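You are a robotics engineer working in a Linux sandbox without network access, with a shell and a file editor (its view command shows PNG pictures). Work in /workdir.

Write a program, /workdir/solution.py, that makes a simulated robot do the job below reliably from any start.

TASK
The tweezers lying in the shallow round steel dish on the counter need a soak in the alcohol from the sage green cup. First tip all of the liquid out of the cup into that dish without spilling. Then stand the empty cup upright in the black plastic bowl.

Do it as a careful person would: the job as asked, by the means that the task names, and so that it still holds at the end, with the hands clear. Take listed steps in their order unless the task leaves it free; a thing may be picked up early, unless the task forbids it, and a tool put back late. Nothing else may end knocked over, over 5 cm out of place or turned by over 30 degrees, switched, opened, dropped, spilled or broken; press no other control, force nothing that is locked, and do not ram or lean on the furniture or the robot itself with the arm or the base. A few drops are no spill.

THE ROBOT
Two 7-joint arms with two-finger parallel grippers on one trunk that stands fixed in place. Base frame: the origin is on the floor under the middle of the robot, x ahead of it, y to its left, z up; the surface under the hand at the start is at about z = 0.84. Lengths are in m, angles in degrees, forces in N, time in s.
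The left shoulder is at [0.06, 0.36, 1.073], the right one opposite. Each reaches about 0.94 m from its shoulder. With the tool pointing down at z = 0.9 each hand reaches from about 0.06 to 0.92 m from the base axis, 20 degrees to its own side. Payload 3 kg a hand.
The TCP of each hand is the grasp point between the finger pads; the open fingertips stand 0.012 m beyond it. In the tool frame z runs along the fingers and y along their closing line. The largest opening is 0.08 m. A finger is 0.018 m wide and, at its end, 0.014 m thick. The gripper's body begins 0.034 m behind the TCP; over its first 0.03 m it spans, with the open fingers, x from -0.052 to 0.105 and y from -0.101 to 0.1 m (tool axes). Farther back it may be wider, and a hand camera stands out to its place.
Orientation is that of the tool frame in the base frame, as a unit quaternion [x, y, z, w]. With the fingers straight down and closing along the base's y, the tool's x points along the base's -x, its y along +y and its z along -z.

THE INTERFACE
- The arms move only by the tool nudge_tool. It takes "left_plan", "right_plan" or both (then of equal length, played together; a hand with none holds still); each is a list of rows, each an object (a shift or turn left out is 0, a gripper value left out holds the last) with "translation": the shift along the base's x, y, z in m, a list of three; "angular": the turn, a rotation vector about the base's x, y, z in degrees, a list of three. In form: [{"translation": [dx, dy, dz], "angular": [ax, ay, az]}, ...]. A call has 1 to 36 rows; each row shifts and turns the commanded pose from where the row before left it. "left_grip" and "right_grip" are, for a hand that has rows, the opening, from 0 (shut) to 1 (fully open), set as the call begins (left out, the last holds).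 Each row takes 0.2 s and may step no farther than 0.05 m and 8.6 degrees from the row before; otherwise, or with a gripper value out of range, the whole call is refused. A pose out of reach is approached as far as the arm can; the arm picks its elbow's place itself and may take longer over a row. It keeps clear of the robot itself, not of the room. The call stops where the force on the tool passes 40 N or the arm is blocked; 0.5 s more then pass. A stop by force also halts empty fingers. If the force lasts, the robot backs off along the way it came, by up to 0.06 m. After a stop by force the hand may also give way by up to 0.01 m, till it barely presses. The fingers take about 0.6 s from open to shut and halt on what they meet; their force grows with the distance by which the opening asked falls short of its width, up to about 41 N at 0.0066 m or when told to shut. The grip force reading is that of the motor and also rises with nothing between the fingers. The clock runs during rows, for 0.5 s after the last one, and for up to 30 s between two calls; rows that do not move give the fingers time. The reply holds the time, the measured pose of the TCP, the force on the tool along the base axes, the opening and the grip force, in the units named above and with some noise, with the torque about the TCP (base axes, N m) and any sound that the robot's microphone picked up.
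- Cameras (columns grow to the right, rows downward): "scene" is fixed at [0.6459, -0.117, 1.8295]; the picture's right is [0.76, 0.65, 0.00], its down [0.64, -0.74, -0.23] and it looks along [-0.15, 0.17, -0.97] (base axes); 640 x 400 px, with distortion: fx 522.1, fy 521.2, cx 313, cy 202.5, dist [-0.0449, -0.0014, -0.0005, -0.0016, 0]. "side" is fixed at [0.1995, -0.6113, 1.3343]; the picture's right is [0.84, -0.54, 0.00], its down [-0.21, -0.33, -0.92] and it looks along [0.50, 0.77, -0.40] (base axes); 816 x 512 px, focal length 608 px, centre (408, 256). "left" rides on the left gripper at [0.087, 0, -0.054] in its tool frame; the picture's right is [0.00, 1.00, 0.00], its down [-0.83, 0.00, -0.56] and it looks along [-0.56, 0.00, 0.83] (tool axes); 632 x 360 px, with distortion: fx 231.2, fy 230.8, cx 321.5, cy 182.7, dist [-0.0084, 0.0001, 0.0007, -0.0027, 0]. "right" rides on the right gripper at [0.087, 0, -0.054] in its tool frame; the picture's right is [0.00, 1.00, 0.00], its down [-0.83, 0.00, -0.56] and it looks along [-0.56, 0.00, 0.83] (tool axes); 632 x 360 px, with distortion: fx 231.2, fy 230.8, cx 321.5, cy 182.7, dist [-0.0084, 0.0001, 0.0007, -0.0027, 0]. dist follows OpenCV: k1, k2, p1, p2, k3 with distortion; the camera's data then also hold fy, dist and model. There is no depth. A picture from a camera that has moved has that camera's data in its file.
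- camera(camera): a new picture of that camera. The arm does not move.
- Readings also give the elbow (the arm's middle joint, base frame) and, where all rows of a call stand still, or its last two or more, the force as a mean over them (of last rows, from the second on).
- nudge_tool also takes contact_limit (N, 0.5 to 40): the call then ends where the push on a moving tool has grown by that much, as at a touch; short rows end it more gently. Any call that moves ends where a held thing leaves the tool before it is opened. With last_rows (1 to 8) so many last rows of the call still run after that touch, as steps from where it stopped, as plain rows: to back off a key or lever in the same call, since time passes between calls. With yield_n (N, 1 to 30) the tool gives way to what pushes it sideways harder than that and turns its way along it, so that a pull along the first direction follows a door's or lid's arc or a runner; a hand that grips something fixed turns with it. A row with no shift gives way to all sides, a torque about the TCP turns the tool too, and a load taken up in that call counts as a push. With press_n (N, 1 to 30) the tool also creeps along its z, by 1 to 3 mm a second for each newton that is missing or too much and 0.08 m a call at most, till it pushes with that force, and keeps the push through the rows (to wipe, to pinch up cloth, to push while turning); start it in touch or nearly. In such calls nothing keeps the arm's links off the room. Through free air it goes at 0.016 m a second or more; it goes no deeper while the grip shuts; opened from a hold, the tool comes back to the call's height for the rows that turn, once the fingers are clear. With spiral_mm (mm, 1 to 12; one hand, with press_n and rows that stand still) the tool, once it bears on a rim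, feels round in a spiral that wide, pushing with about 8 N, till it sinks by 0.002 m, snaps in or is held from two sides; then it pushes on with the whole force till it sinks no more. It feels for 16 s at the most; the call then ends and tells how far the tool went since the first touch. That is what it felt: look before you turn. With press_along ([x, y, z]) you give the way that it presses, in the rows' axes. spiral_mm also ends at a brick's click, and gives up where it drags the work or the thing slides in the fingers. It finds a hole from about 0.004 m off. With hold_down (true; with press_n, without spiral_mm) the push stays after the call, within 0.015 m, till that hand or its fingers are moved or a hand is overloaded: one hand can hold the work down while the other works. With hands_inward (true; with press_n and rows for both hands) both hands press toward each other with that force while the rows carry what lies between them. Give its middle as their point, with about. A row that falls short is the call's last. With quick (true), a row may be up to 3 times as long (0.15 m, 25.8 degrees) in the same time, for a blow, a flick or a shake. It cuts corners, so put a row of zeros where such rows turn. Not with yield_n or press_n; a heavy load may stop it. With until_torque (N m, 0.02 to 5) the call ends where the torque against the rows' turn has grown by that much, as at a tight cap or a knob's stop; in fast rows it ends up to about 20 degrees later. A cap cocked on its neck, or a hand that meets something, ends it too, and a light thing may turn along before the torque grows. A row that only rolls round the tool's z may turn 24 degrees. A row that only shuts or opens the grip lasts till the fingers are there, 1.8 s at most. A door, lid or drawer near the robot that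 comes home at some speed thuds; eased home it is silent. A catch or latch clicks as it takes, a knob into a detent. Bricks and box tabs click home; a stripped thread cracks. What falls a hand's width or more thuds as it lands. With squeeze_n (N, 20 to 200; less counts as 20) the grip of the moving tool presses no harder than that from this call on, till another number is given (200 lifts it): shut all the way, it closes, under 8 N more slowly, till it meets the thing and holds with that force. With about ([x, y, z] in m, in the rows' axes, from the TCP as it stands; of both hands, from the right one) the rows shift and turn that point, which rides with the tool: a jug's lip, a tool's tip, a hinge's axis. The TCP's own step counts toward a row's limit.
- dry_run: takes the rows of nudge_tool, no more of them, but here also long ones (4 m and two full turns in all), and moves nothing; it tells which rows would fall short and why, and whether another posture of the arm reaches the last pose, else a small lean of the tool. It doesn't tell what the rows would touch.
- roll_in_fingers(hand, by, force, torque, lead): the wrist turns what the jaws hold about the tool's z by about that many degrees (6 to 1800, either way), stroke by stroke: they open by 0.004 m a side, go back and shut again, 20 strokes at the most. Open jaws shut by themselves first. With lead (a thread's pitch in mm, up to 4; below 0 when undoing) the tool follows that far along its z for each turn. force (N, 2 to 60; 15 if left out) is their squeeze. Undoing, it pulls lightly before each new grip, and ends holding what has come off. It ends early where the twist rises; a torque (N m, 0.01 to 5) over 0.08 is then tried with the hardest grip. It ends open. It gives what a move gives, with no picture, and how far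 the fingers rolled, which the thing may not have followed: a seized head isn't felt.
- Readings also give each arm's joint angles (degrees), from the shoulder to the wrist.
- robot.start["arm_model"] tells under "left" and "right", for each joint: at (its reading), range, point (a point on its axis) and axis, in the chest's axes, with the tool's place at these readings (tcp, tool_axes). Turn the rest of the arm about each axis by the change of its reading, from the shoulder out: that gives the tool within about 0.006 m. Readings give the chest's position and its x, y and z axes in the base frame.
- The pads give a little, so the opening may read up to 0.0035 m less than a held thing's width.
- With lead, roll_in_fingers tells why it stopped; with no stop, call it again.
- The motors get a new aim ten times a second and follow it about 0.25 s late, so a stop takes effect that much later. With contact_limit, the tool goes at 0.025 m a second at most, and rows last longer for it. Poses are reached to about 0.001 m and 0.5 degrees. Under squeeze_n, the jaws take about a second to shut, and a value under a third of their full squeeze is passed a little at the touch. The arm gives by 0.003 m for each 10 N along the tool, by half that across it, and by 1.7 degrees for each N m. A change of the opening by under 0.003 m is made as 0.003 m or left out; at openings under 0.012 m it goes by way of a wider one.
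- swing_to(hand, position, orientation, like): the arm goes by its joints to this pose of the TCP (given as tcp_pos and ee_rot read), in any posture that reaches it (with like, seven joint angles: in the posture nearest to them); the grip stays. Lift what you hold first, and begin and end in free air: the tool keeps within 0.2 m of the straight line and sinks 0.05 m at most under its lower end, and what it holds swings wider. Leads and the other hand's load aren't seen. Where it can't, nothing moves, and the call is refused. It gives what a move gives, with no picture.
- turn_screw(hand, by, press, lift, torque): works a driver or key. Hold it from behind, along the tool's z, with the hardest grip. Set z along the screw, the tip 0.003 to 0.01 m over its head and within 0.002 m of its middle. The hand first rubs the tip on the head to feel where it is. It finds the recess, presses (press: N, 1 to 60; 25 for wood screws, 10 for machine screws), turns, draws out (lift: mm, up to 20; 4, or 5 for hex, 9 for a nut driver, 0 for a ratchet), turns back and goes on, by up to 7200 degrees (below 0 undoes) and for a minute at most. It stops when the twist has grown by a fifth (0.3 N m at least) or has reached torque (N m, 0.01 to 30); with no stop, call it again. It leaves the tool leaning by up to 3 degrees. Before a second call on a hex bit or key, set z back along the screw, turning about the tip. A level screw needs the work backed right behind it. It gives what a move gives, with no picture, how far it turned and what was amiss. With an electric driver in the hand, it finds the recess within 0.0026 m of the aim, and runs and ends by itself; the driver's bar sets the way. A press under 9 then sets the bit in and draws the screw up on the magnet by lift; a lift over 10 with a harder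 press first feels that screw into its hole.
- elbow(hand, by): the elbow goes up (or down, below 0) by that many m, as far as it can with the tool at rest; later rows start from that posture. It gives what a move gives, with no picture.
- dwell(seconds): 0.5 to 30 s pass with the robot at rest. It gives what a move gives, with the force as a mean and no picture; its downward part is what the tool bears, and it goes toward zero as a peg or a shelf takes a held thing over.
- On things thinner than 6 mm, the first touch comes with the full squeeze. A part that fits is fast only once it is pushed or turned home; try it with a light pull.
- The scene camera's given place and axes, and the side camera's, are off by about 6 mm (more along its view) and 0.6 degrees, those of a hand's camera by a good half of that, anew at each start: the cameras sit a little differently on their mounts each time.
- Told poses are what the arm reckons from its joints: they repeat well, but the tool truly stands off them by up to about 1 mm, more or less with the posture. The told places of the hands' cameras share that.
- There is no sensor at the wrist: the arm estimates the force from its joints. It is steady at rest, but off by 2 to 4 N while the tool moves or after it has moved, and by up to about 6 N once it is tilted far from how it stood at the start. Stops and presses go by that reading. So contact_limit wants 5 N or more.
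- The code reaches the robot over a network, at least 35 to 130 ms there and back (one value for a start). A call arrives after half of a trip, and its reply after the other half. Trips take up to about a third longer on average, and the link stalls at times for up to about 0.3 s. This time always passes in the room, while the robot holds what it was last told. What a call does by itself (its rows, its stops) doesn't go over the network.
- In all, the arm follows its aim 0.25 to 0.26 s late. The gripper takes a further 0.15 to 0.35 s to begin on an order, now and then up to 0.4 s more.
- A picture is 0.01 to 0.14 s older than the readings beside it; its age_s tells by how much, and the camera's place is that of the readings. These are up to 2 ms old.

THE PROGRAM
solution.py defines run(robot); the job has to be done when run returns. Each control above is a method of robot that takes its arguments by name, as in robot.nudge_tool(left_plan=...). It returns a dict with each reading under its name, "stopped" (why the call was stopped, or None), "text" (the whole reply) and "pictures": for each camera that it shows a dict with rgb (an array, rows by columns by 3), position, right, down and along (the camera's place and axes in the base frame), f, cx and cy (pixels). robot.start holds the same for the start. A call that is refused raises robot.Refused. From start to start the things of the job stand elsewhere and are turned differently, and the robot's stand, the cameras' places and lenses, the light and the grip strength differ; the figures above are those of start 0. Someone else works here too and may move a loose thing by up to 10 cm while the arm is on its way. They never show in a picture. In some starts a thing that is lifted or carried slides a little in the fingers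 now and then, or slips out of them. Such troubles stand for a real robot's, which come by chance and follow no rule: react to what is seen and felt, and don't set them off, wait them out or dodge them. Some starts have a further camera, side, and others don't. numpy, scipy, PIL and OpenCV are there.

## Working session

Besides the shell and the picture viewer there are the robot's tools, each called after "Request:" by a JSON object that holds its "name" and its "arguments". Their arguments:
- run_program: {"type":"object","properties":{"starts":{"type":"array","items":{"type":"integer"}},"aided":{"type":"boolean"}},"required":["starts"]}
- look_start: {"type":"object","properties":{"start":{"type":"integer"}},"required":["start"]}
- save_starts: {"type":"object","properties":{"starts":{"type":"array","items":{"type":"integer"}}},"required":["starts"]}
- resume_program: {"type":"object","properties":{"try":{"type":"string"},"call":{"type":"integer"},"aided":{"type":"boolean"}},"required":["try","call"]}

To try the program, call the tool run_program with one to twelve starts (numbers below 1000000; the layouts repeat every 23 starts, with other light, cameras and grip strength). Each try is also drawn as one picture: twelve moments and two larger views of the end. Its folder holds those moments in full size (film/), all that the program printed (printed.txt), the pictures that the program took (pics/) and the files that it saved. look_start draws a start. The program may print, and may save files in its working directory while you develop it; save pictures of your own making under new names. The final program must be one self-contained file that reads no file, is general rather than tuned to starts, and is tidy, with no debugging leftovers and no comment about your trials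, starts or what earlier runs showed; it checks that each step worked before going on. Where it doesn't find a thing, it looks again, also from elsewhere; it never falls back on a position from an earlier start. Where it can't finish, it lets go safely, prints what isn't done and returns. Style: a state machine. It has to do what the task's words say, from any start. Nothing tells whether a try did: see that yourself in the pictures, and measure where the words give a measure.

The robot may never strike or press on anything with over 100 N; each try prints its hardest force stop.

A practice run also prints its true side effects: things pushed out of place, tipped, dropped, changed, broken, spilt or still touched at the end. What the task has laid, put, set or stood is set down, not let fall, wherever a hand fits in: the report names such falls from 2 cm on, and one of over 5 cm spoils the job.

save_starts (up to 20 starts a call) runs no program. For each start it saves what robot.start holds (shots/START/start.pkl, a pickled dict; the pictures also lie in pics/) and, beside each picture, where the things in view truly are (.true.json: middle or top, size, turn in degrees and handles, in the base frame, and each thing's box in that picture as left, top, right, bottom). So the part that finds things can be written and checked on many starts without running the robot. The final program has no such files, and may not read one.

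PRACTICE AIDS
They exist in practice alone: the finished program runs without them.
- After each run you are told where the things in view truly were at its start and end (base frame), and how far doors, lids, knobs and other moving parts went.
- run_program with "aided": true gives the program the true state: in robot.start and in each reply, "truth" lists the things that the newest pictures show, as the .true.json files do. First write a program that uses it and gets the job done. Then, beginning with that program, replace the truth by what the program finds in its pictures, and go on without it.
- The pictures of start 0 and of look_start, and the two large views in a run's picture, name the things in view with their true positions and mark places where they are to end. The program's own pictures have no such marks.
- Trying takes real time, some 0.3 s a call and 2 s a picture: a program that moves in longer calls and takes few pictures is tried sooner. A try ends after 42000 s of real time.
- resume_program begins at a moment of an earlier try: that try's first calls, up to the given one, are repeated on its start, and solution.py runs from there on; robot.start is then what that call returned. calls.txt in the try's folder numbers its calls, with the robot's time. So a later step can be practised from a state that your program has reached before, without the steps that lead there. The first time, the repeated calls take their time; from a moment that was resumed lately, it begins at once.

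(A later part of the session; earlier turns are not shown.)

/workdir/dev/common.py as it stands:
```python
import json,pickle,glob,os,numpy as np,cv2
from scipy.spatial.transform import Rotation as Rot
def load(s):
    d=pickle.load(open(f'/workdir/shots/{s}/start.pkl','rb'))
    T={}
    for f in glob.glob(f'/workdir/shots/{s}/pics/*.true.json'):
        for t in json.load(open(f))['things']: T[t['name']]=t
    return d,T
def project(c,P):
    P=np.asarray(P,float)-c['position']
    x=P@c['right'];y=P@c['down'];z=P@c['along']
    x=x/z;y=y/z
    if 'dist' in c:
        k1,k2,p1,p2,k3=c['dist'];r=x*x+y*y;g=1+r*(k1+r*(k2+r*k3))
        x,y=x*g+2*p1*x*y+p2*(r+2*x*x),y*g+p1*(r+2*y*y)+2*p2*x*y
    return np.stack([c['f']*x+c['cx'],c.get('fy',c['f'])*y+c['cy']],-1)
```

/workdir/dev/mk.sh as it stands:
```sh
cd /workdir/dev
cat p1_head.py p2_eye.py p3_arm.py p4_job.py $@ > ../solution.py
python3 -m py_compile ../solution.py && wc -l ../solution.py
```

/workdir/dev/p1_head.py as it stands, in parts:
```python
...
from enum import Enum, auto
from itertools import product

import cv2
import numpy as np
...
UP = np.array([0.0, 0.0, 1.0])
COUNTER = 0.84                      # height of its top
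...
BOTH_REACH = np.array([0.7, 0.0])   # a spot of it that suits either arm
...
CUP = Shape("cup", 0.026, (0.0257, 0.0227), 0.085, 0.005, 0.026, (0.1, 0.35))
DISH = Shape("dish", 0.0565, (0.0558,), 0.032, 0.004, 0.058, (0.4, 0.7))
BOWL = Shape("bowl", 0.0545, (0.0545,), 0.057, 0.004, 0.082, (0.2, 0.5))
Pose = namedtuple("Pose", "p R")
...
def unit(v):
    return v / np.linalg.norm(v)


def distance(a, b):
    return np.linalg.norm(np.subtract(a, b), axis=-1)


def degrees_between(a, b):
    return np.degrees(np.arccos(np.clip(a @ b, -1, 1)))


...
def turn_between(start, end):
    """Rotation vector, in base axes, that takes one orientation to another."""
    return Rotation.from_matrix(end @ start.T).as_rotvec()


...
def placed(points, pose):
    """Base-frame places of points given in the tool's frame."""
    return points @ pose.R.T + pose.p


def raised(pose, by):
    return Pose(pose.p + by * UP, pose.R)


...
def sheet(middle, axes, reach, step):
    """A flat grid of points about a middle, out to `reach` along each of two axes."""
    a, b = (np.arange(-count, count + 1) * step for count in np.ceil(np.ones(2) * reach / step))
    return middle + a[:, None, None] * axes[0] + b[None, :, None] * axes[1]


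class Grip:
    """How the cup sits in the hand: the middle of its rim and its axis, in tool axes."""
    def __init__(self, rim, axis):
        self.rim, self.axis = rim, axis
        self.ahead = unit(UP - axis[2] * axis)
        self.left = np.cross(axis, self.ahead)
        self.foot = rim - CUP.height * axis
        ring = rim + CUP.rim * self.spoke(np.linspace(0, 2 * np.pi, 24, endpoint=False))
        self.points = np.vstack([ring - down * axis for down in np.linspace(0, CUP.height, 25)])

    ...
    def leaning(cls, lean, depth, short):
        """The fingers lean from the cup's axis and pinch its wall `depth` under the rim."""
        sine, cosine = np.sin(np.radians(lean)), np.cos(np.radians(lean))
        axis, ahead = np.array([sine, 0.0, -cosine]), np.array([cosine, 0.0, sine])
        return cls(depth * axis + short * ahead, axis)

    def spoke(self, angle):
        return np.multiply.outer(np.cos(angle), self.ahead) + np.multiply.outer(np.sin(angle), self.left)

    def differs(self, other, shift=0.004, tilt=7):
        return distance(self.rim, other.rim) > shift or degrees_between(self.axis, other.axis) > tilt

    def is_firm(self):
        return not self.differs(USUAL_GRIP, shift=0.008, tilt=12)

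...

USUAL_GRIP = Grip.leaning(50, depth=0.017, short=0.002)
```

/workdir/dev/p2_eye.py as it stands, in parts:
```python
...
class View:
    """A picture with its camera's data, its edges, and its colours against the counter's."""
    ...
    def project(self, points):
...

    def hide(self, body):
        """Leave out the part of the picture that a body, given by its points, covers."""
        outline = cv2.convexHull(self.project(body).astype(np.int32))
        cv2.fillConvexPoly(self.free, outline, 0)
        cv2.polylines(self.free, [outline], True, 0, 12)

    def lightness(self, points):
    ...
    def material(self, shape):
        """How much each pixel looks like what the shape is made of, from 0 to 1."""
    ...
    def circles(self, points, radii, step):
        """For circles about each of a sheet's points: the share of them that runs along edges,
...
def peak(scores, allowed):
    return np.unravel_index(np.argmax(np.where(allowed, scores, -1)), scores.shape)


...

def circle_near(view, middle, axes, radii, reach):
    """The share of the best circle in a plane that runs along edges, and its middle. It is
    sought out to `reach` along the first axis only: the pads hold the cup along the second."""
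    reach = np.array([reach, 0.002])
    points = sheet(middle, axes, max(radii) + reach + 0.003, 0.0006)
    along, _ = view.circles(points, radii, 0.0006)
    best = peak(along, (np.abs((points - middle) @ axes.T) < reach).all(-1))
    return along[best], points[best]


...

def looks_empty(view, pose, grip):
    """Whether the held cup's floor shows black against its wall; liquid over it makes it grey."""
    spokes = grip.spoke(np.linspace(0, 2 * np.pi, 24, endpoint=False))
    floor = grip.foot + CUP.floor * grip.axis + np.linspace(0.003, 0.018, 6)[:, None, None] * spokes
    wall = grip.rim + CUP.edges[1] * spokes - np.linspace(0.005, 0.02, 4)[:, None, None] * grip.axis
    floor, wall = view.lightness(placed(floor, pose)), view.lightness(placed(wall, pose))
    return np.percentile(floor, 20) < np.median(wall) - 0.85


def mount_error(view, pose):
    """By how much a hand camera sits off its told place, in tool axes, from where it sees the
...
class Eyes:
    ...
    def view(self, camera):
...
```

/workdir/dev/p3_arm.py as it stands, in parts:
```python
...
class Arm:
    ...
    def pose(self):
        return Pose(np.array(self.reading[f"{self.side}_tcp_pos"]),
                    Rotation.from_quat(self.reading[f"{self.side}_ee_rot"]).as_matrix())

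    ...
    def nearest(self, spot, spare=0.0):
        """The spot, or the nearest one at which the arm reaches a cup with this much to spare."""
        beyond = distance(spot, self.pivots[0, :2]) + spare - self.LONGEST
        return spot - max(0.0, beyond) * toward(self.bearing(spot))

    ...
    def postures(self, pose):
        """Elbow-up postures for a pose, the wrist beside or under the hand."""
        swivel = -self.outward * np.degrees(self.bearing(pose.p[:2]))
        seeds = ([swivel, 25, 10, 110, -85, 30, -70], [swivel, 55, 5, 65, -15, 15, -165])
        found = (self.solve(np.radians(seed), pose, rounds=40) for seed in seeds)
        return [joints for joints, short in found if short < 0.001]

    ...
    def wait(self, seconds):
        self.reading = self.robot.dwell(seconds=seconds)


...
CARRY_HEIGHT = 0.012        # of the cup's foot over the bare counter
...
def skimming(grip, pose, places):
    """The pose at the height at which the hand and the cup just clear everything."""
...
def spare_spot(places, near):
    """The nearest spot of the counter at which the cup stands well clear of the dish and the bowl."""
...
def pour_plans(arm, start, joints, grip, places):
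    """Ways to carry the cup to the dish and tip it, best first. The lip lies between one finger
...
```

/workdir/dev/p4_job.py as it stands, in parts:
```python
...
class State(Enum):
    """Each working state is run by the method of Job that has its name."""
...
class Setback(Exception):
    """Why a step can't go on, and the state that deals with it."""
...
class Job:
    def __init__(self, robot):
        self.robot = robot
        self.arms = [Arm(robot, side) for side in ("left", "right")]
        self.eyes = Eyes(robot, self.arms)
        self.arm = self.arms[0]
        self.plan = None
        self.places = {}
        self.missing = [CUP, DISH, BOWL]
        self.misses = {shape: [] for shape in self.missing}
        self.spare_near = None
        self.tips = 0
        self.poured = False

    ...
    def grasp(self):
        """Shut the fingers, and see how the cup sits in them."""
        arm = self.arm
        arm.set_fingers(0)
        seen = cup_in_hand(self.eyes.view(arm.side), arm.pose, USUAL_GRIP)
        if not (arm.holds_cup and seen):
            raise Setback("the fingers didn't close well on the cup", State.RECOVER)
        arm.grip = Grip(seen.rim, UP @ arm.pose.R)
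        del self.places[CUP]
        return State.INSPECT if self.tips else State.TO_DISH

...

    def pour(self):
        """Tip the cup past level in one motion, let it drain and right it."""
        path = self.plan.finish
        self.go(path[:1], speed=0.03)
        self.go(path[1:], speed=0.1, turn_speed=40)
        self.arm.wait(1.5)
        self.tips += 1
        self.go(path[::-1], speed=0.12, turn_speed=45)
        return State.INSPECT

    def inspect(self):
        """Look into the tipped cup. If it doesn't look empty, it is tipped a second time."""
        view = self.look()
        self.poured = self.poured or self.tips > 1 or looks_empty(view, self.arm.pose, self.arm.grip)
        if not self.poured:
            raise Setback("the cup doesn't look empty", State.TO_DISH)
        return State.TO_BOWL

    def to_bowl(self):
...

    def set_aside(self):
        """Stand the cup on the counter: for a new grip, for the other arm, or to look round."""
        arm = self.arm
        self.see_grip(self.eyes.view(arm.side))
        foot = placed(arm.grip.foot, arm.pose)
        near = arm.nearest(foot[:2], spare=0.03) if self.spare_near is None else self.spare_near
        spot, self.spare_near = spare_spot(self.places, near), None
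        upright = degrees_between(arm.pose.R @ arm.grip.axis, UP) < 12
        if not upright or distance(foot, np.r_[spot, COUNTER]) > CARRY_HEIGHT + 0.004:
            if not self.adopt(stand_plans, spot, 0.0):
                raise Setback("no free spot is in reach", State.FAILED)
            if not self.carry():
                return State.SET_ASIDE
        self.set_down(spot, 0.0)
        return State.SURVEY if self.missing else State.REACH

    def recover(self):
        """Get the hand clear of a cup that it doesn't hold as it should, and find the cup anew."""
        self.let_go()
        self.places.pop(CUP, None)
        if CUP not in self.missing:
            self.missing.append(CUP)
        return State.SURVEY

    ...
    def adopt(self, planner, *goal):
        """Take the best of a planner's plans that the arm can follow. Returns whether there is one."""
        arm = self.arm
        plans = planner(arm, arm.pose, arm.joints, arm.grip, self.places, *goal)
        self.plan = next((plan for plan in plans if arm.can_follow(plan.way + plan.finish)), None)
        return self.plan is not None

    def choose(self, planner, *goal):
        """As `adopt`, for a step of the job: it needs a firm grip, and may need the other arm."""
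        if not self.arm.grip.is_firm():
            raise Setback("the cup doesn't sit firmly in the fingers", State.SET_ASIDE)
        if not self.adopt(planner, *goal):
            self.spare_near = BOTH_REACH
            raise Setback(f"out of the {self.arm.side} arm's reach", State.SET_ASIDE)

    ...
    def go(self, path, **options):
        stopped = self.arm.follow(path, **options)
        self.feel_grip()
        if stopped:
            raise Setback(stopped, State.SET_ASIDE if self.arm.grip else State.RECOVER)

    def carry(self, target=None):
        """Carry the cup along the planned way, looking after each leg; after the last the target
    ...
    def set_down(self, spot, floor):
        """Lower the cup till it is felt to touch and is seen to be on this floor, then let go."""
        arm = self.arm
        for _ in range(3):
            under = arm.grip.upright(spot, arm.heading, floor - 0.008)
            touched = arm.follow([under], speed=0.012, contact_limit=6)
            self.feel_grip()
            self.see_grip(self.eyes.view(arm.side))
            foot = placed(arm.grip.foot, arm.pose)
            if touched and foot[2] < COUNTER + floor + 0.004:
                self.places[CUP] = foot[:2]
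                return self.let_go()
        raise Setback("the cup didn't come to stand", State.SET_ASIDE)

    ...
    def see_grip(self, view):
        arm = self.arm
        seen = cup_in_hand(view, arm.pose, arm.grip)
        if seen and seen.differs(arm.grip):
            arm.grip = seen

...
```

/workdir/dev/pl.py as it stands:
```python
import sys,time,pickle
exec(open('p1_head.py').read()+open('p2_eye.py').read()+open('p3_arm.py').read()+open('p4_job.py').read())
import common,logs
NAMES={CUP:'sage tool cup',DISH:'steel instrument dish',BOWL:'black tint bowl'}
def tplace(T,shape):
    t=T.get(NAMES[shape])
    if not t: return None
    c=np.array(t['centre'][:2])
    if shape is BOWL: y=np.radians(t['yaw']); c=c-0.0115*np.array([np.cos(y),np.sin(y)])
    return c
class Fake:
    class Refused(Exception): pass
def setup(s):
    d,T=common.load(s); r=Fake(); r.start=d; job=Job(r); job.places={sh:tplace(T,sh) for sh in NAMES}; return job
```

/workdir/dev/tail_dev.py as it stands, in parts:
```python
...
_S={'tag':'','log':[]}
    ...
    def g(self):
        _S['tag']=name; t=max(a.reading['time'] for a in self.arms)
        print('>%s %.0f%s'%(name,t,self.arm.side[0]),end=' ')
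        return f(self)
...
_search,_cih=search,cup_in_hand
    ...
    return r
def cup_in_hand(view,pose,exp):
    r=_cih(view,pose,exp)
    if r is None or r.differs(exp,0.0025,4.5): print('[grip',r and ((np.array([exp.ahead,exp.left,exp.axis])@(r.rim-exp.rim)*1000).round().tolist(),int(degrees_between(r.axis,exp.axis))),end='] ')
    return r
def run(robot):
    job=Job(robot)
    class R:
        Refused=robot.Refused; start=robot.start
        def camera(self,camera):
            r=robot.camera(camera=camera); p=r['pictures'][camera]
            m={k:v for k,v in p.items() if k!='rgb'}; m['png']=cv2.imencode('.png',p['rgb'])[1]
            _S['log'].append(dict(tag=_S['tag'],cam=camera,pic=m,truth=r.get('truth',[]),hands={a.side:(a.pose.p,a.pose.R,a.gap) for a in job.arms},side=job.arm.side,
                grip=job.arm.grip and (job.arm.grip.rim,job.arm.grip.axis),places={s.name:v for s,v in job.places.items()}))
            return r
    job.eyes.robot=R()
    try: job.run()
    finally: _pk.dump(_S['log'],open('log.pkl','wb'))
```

View /workdir/dev/a.png

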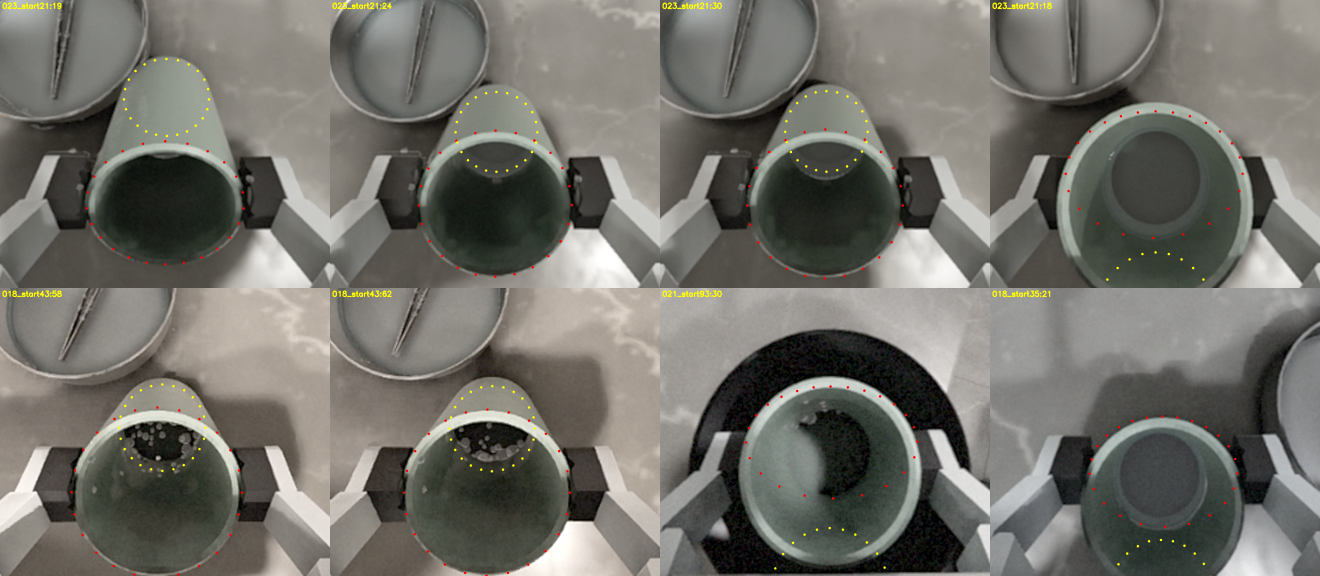

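```bash
cd /workdir/dev; python3 - <<'E'
s=open('p1_head.py').read()
s=s.replace('''USUAL_GRIP = Grip.leaning(50, depth=0.017, short=0.002)''','''USUAL_LEAN = 50
USUAL_GRIP = Grip.leaning(USUAL_LEAN, depth=0.017, short=0.002)''')
open('p1_head.py','w').write(s)

s=open('p2_eye.py').read()
old=s[s.index('def circle_near'):s.index('def looks_empty')]
new='''def held_circle(view, pose, grip, middle, radii, reach):
    """The best circle across the held cup near a middle in tool axes: the share of it that runs
    along edges, and its middle. It is sought out to `reach` ahead and back, but not between the pads."""
    axes, reach = np.array([grip.ahead, grip.left]), np.array([reach, 0.002])
    points = sheet(middle, axes, max(radii) + reach + 0.003, 0.0006)
    along, _ = view.circles(placed(points, pose), radii, 0.0006)
    best = peak(along, (np.abs((points - middle) @ axes.T) < reach).all(-1))
    return along[best], points[best]


def held_rim(view, pose, lean):
    """For a cup at this lean in the hand: how well its rim fits the view, and the grip that fits best."""
    grip = Grip.leaning(lean, depth=0.009, short=0.0)
    rim = grip.rim
    for lifts, reach in ((np.arange(-9, 9) * 0.002, 0.015), (np.arange(-3, 4) * 0.0005, 0.002)):
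        fit, rim = max((held_circle(view, pose, grip, rim + lift * grip.axis, CUP.edges, reach)
                        for lift in lifts), key=itemgetter(0))
    return fit, Grip(rim, grip.axis)


def wall_fit(view, pose, grip):
    """How much more of the cup's colour than of other colours lies where its outer wall would show."""
    body, mouth = (view.covered(placed(points, pose)) for points in (grip.points, grip.ring))
    return (2 * view.material(CUP)[body & ~mouth] - 1).sum() / mouth.sum()


def cup_in_hand(view, pose):
    """How the cup sits in the hand, or None if it doesn't show there. The rim tells its place and
    the floor its lean; where it has swivelled so far that the floor is hidden, the outer wall does."""
    fit, grip = held_rim(view, pose, USUAL_LEAN)
    floor_fit, floor = held_circle(view, pose, grip, grip.floor, CUP.edges[1:], 0.025)
    if floor_fit > 0.55:
        fit, grip = held_rim(view, pose, degrees_between(unit(floor - grip.rim), UP))
    else:
        fit, grip = max([(fit, grip)] + [held_rim(view, pose, lean) for lean in range(10, 36, 5)],
                        key=lambda found: found[0] + wall_fit(view, pose, found[1]))
    return grip if fit > 0.45 else None


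'''
s=s.replace(old,new)
s=s.replace('''    def hide(self, body):
        """Leave out the part of the picture that a body, given by its points, covers."""
        outline = cv2.convexHull(self.project(body).astype(np.int32))
        cv2.fillConvexPoly(self.free, outline, 0)
        cv2.polylines(self.free, [outline], True, 0, 12)
''','''    def covered(self, body, margin=0):
        """The pixels that a body, given by its points, covers."""
        outline = cv2.convexHull(self.project(body).astype(np.int32))
        mask = cv2.fillConvexPoly(np.zeros_like(self.free), outline, 1)
        return cv2.polylines(mask, [outline], True, 1, 1 + 2 * margin) > 0

    def hide(self, body):
        self.free[self.covered(body, margin=6)] = 0
''')
s=s.replace("floor = grip.foot + CUP.floor * grip.axis + np.linspace","floor = grip.floor + np.linspace")
open('p2_eye.py','w').write(s)

s=open('p1_head.py').read()
s=s.replace('''        ring = rim + CUP.rim * self.spoke(np.linspace(0, 2 * np.pi, 24, endpoint=False))
        self.points = np.vstack([ring - down * axis for down in np.linspace(0, CUP.height, 25)])''','''        self.floor = self.foot + CUP.floor * axis
        self.ring = rim + CUP.rim * self.spoke(np.linspace(0, 2 * np.pi, 24, endpoint=False))
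        self.points = np.vstack([self.ring - down * axis for down in np.linspace(0, CUP.height, 25)])''')
s=s.replace("from itertools import product\n","from itertools import product\nfrom operator import itemgetter\n")
open('p1_head.py','w').write(s)

s=open('p4_job.py').read()
s=s.replace("seen = cup_in_hand(self.eyes.view(arm.side), arm.pose, USUAL_GRIP)","seen = cup_in_hand(self.eyes.view(arm.side), arm.pose)")
s=s.replace("seen = cup_in_hand(view, arm.pose, arm.grip)","seen = cup_in_hand(view, arm.pose)")
old=s[s.index('    def pour(self):'):s.index('    def inspect(self):')]
new='''    def pour(self):
        """Tip the cup past level in one motion, let it drain, and right it as it then sits."""
        arm, path = self.arm, self.plan.finish
        self.go(path[:1], speed=0.03)
        self.go(path[1:], speed=0.1, turn_speed=40)
        arm.wait(1.5)
        self.see_grip(self.eyes.view(arm.side))
        self.tips += arm.grip.is_firm()
        self.go([skimming(arm.grip, pose, self.places) for pose in path[::-1]], speed=0.12, turn_speed=45)
        if not arm.grip.is_firm():
            raise Setback("the cup has slid in the fingers as it was tipped", State.SET_ASIDE)
        return State.INSPECT

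'''
s=s.replace(old,new)
old=s[s.index('    def set_aside(self):'):s.index('    def recover(self):')]
new='''    def set_aside(self):
        """Stand the cup on the counter: for a new grip, for the other arm, or to look round."""
        arm = self.arm
        self.see_grip(self.eyes.view(arm.side))
        foot = placed(arm.grip.foot, arm.pose)
        near, self.handing_over = BOTH_REACH if self.handing_over else foot[:2], False
        spots = [spare_spot(self.places, arm.nearest(near, spare)) for spare in (0.03, 0.1, 0.17)]
        spot = spots[0]
        upright = degrees_between(arm.pose.R @ arm.grip.axis, UP) < 12
        if not upright or distance(foot, np.r_[spot, COUNTER]) > CARRY_HEIGHT + 0.004:
            spot = next((spot for spot in spots if self.adopt(stand_plans, spot, 0.0)), None)
            if spot is None:
                raise Setback("no free spot is in reach", State.FAILED)
            if not self.carry():
                return State.SET_ASIDE
        self.set_down(spot, 0.0)
        return State.SURVEY if self.missing else State.REACH

'''
s=s.replace(old,new)
s=s.replace("self.spare_near = None\n        self.tips","self.handing_over = False\n        self.tips").replace("self.spare_near = BOTH_REACH","self.handing_over = True")
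s=s.replace('''        for _ in range(3):
            under = arm.grip.upright(spot, arm.heading, floor - 0.008)''','''        for slack in (0.004, 0.007, 0.011):
            under = arm.grip.upright(spot, arm.heading, floor - 2 * slack)''').replace("foot[2] < COUNTER + floor + 0.004","foot[2] < COUNTER + floor + slack")
s=s.replace('''        if not self.poured:
            print("Not done: the liquid hasn't been tipped into the dish.")
''','''        if not self.poured:
            print("Not done: the cup was tipped over the dish, but hasn't been seen empty." if self.tips
                  else "Not done: the liquid hasn't all been tipped into the dish.")
''')
open('p4_job.py','w').write(s)
s=open('tail_dev.py').read()
s=s.replace('''def cup_in_hand(view,pose,exp):
    r=_cih(view,pose,exp)
''','''def cup_in_hand(view,pose):
    r=_cih(view,pose); exp=_S['job'].arm.grip or USUAL_GRIP
''').replace("    job=Job(robot)\n","    job=_S['job']=Job(robot)\n").replace("r.differs(exp,0.0025,4.5)","r.differs(exp,0.004,6)")
open('tail_dev.py','w').write(s)
E
grep -n "spare_near" p4_job.py; cat > g5.py <<'E'
import sys; args=sys.argv[1:]
exec(open('pl.py').read())
import glob
rows=[]; T=0
for d in sorted(sum([glob.glob('../runs/'+a) for a in args],[])):
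    L=pickle.load(open(d+'/log.pkl','rb')); m={}
    for i,e in enumerate(L[:90 if '023_start21' not in d else 34]):
        if e['cam'] in('left','right') and m.get(e['cam']) is None and not e['grip']:
            m[e['cam']]=mount_error(View(logs.pic(e)),Pose(*e['hands'][e['cam']][:2]))
        if e['cam']!=e['side'] or not (e['grip'] or e['tag']=='grasp'): continue
        v=View(logs.pic(e)); pose=Pose(*e['hands'][e['side']][:2]); v.position+=pose.R@m[e['cam']]
        t=time.time(); g=cup_in_hand(v,pose); T=time.time()-t
        if g is None: print(d[8:],i,e['tag'],None); continue
        lean=degrees_between(g.axis,-UP); dep=1000*g.rim@g.axis; sh=1000*g.rim@g.ahead
        rows.append((lean,dep,sh,T))
        if g.differs(USUAL_GRIP,0.005,4) and not(abs(lean-50)<4 and dep<7) or T>0.6: print(d[8:],i,e['tag'],'lean %.0f depth %.0f short %.0f  %.1fs'%(lean,dep,sh,T))
r=np.array(rows); print(len(r)); print(np.percentile(r,[10,50,90],axis=0).round(2))
E
(python3 g5.py '018_*' '023_start21' > o1.txt 2>&1 &); python3 g5.py '021_*' '022_*' > o2.txt 2>&1; sleep 5; cat o1.txt o2.txt
```

```text
018_start35 75 stand lean 50 depth 17 short 3  1.4s
018_start36 18 pour lean 50 depth 16 short 2  0.7s
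018_start36 19 to_bowl lean 50 depth 15 short 3  0.7s
018_start37 9 to_dish lean 51 depth 17 short 2  0.7s
018_start37 13 to_dish lean 51 depth 17 short 2  0.7s
018_start41 8 grasp lean 50 depth 16 short 2  0.6s
018_start41 25 stand lean 50 depth 17 short 1  1.5s
018_start41 26 stand lean 50 depth 16 short 1  1.2s
018_start42 24 stand lean 50 depth 16 short 5  1.4s
018_start42 25 stand lean 50 depth 15 short 4  1.0s
018_start43 58 set_aside lean 35 depth 1 short -1  1.3s
018_start43 62 set_aside lean 30 depth 2 short 1  1.5s
018_start43 66 set_aside lean 30 depth 2 short 1  1.5s
023_start21 19 inspect lean 15 depth -1 short -6  1.1s
023_start21 23 set_aside lean 15 depth -2 short -6  1.1s
023_start21 24 set_aside lean 30 depth -5 short -5  1.1s
023_start21 25 set_aside lean 30 depth -6 short -6  1.0s
023_start21 26 set_aside lean 30 depth -6 short -6  1.2s
023_start21 27 set_aside lean 30 depth -5 short -5  1.0s
023_start21 28 set_aside lean 30 depth -6 short -5  1.1s
023_start21 29 set_aside lean 30 depth -5 short -5  1.0s
023_start21 30 set_aside lean 30 depth -5 short -5  1.0s
023_start21 31 set_aside lean 30 depth -5 short -5  1.1s
023_start21 32 set_aside lean 30 depth -5 short -5  1.0s
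023_start21 33 set_aside lean 30 depth -6 short -6  1.1s
159
[[47.35 -2.2  -3.96  0.29]
 [50.43 16.5   1.8   0.32]
 [51.29 17.5   3.6   0.98]]
021_start47 30 stand lean 50 depth 18 short 4  1.1s
021_start55 8 grasp lean 50 depth 18 short 2  1.1s
021_start55 9 to_dish lean 50 depth 16 short 2  1.1s
021_start55 23 stand lean 50 depth 18 short 2  1.1s
021_start55 24 stand lean 50 depth 17 short 2  1.1s
021_start57 12 to_dish lean 50 depth 15 short 2  0.7s
021_start57 16 inspect lean 50 depth 15 short 2  0.7s
021_start60 8 grasp lean 50 depth 17 short 2  1.4s
021_start60 25 to_bowl lean 50 depth 17 short 2  0.7s
021_start61 34 stand lean 50 depth 16 short 2  0.7s
021_start93 29 stand lean 50 depth 16 short 4  1.2s
021_start93 30 stand lean 50 depth 16 short 4  1.5s
022_start0 17 stand lean 50 depth 17 short 2  1.1s
022_start21 20 stand lean 50 depth 16 short 2  1.1s
022_start21 21 stand lean 50 depth 16 short 2  1.0s
022_start4 19 stand lean 50 depth 16 short 3  1.0s
022_start4 20 stand lean 50 depth 16 short 3  1.0s
022_start7 22 stand lean 50 depth 15 short 2  0.9s
234
[[49.57 15.    1.2   0.28]
 [50.43 16.5   2.4   0.32]
 [50.86 17.5   3.6   0.54]]
```

```bash
cd /workdir/dev; sed -n 28,50p ../runs/023_start21/calls.txt; cat > tail_resume.py <<'E'

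# ---- dev: go on from just after the tipping move of an earlier try
_run1=run
def run(robot):
    L=_pk.load(open('/workdir/runs/023_start21/log.pkl','rb')); e=L[18]
    first=_pk.load(open('/workdir/shots/21/start.pkl','rb')); now=dict(robot.start)
    class P:
        start=first
        def __getattr__(s,n): return getattr(robot,n)
    def survey(self):
        Job.survey=_sv; arm=self.arm
        for a in self.arms: a.reading=now
        self.missing=[]; self.places={s:e['places'][s.name] for s in (DISH,BOWL)}; arm.grip=Grip(*e['grip'])
        self.eyes.mounts['left']=mount_error(View(dict(L[2]['pic'],rgb=cv2.imdecode(L[2]['pic']['png'],1))),Pose(*L[2]['hands']['left'][:2]))
        start=Pose(*e['hands']['left'][:2])
        plans=pour_plans(arm,start,arm.postures(raised(start,0))[0],arm.grip,self.places)
        self.plan=min(plans,key=lambda p:np.linalg.norm(turn_between(p.finish[-1].R,arm.pose.R)))
        print('plan off',distance(self.plan.finish[-1].p,arm.pose.p))
        skip=[1,1]; go=self.go
        self.go=lambda path,**o: skip.pop() if skip else go(path,**o)
        return State.POUR
    _sv=Job.survey; Job.survey=survey
    ef=Job.effort
    Job.effort=lambda self,arm,g: ef(self,arm,g)-(100 if not self.poured and arm.side=='left' else 0)
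    _run1(P())
E
sh mk.sh tail_dev.py tail_resume.py
```

```text
28 37.7 s camera
29 39.3 s nudge_tool
30 39.4 s camera
31 41.0 s nudge_tool
32 41.1 s camera
33 44.7 s nudge_tool
34 44.8 s camera
35 47.0 s nudge_tool
36 47.0 s camera
37 47.8 s dry_run
38 51.0 s nudge_tool
39 51.0 s camera
40 52.2 s nudge_tool
41 59.6 s nudge_tool
42 61.7 s dwell
43 68.4 s nudge_tool
44 68.5 s camera
45 68.7 s camera
46 68.8 s camera
47 68.9 s camera
48 69.2 s camera
49 69.4 s dry_run
50 71.6 s nudge_tool
1137 ../solution.py
```

Request:
{"name": "resume_program", "arguments": {"try": "023_start21", "call": 41}}

```text
start 21: the program ran to its end; ended at 174 s after 69 calls; force stops 0; side effects: none; picture: runs/024_start21/film.png
truly, at the start (base frame, m): sage tool cup middle [0.761, 0.196, 0.882], turned 128.0 degrees; steel instrument dish middle [0.8, 0.0, 0.856], turned 0.0 degrees; black tint bowl middle [0.658, -0.342, 0.868], turned 98.0 degrees; nail drill switch middle [0.873, -0.308, 0.865], slid to 0.0 (shut 0.0, open 0.012)
truly, at the end (base frame, m): sage tool cup middle [0.659, -0.352, 0.886], turned 62.0 degrees; steel instrument dish middle [0.796, 0.008, 0.856], turned -3.0 degrees; black tint bowl middle [0.658, -0.342, 0.868], turned 98.0 degrees; nail drill switch middle [0.873, -0.308, 0.865], slid to 0.0 (shut 0.0, open 0.012); cordless nail drill middle [0.905, -0.314, 0.851], turned -100.0 degrees; gold bangle middle [0.88, -0.53, 0.843], turned 0.0 degrees; new brush head middle [0.973, -0.54, 0.894], turned -90.0 degrees; worn brush head middle [0.988, -0.61, 1.039], turned -90.0 degrees; honey wax cartridge middle [1.04, -0.31, 0.908], turned -90.0 degrees; cleaner start key middle [1.026, -0.466, 0.882], slid to -0.0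 (shut 0.0, open 0.002); brush head stand middle [0.975, -0.54, 0.854], turned -90.0 degrees; steel tweezers middle [0.797, 0.005, 0.848], turned -3.0 degrees
truly, parts that move: nail drill switch slides from 0 (shut) to 12 (open) mm: 0 at the start, 0 to 0 on the way, 0 at the end; sprung leg of the tweezers turns from 0 (shut) to 5 (open) degrees: 0 at the start, 0 to 0 on the way, 0 at the end; half-minute key slides from 0 (shut) to 2 (open) mm: -0 at the start, -0 to -0 on the way, -0 at the end; one-minute key slides from 0 (shut) to 2 (open) mm: -0 at the start, -0 to -0 on the way, -0 at the end; top counter drawer slides from 0 (shut) to 380 (open) mm: 0 at the start, 0 to 0 on the way, 0 at the end; hair dryer switch slides from 0 (shut) to 24 (open) mm: -0 at the start, -0 to -0 on the way, -0 at the end; wax heater switch slides from 0 (shut) to 12 (open) mm: 0 at the start, 0 to 0 on the way, 0 at the end; cleaner start key slides from 0 (shut) to 2 (open) mm: -0 at the start, -0 to -0 on the way, -0 at the end
plan off 0.000993439812164205
>pour 60l [grip ([-6.0, -1.0, -27.0], 24)] POUR: the cup has slid in the fingers as it was tipped
>set_aside 70l [grip ([1.0, 1.0, -4.0], 10)] >reach 88l >descend 92l >grasp 99l >to_dish 101l [grip ([4.0, 0.0, -13.0], 0)] >to_dish 105l TO_DISH: the cup doesn't sit firmly in the fingers
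>set_aside 105l >reach 114l >descend 117l >grasp 124l >to_dish 126l >pour 129l >inspect 147l >to_bowl 147l >stand 157l >check 174l Done: the liquid is in the dish and the empty cup stands in the bowl.
```

View /workdir/runs/024_start21/film.png

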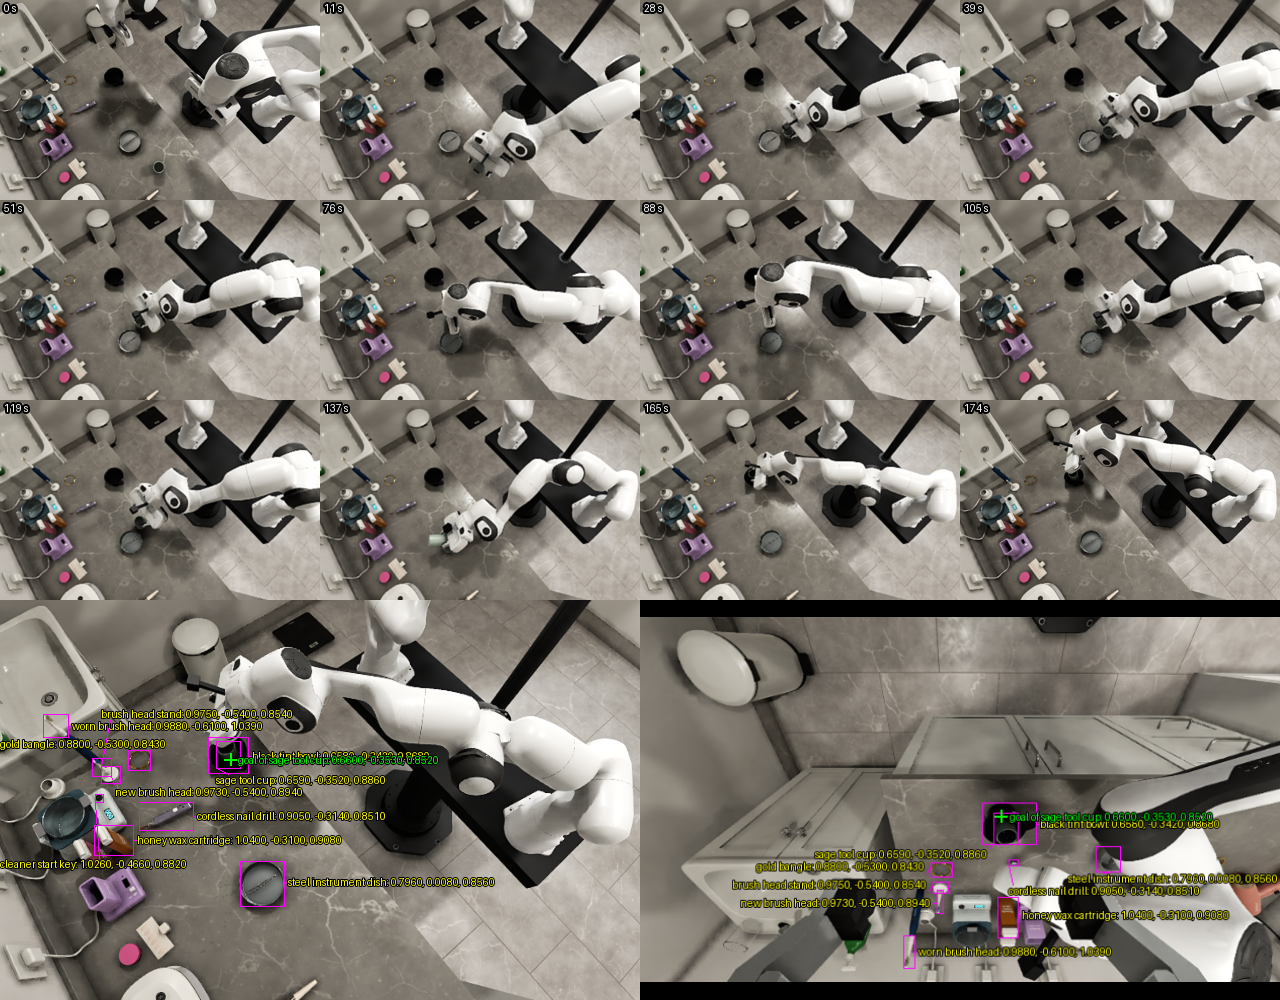

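```bash
cd /workdir/dev; cat > tail_relay.py <<'E'

# ---- dev: force a relay where the bowl stands far to the right
_sp=stand_plans
def stand_plans(arm,start,joints,grip,places,spot,floor,short=0.0):
    if arm.side=='left' and floor>0 and places[BOWL][1]<-0.25: return []
    return _sp(arm,start,joints,grip,places,spot,floor,short)
_effort0=Job.effort
Job.effort=lambda self,arm,g: _effort0(self,arm,g)-(100 if not self.poured and arm.side=='left' and self.places[BOWL][1]<-0.25 else 0)
E
sh mk.sh tail_dev.py tail_relay.py
```

```text
1120 ../solution.py
```

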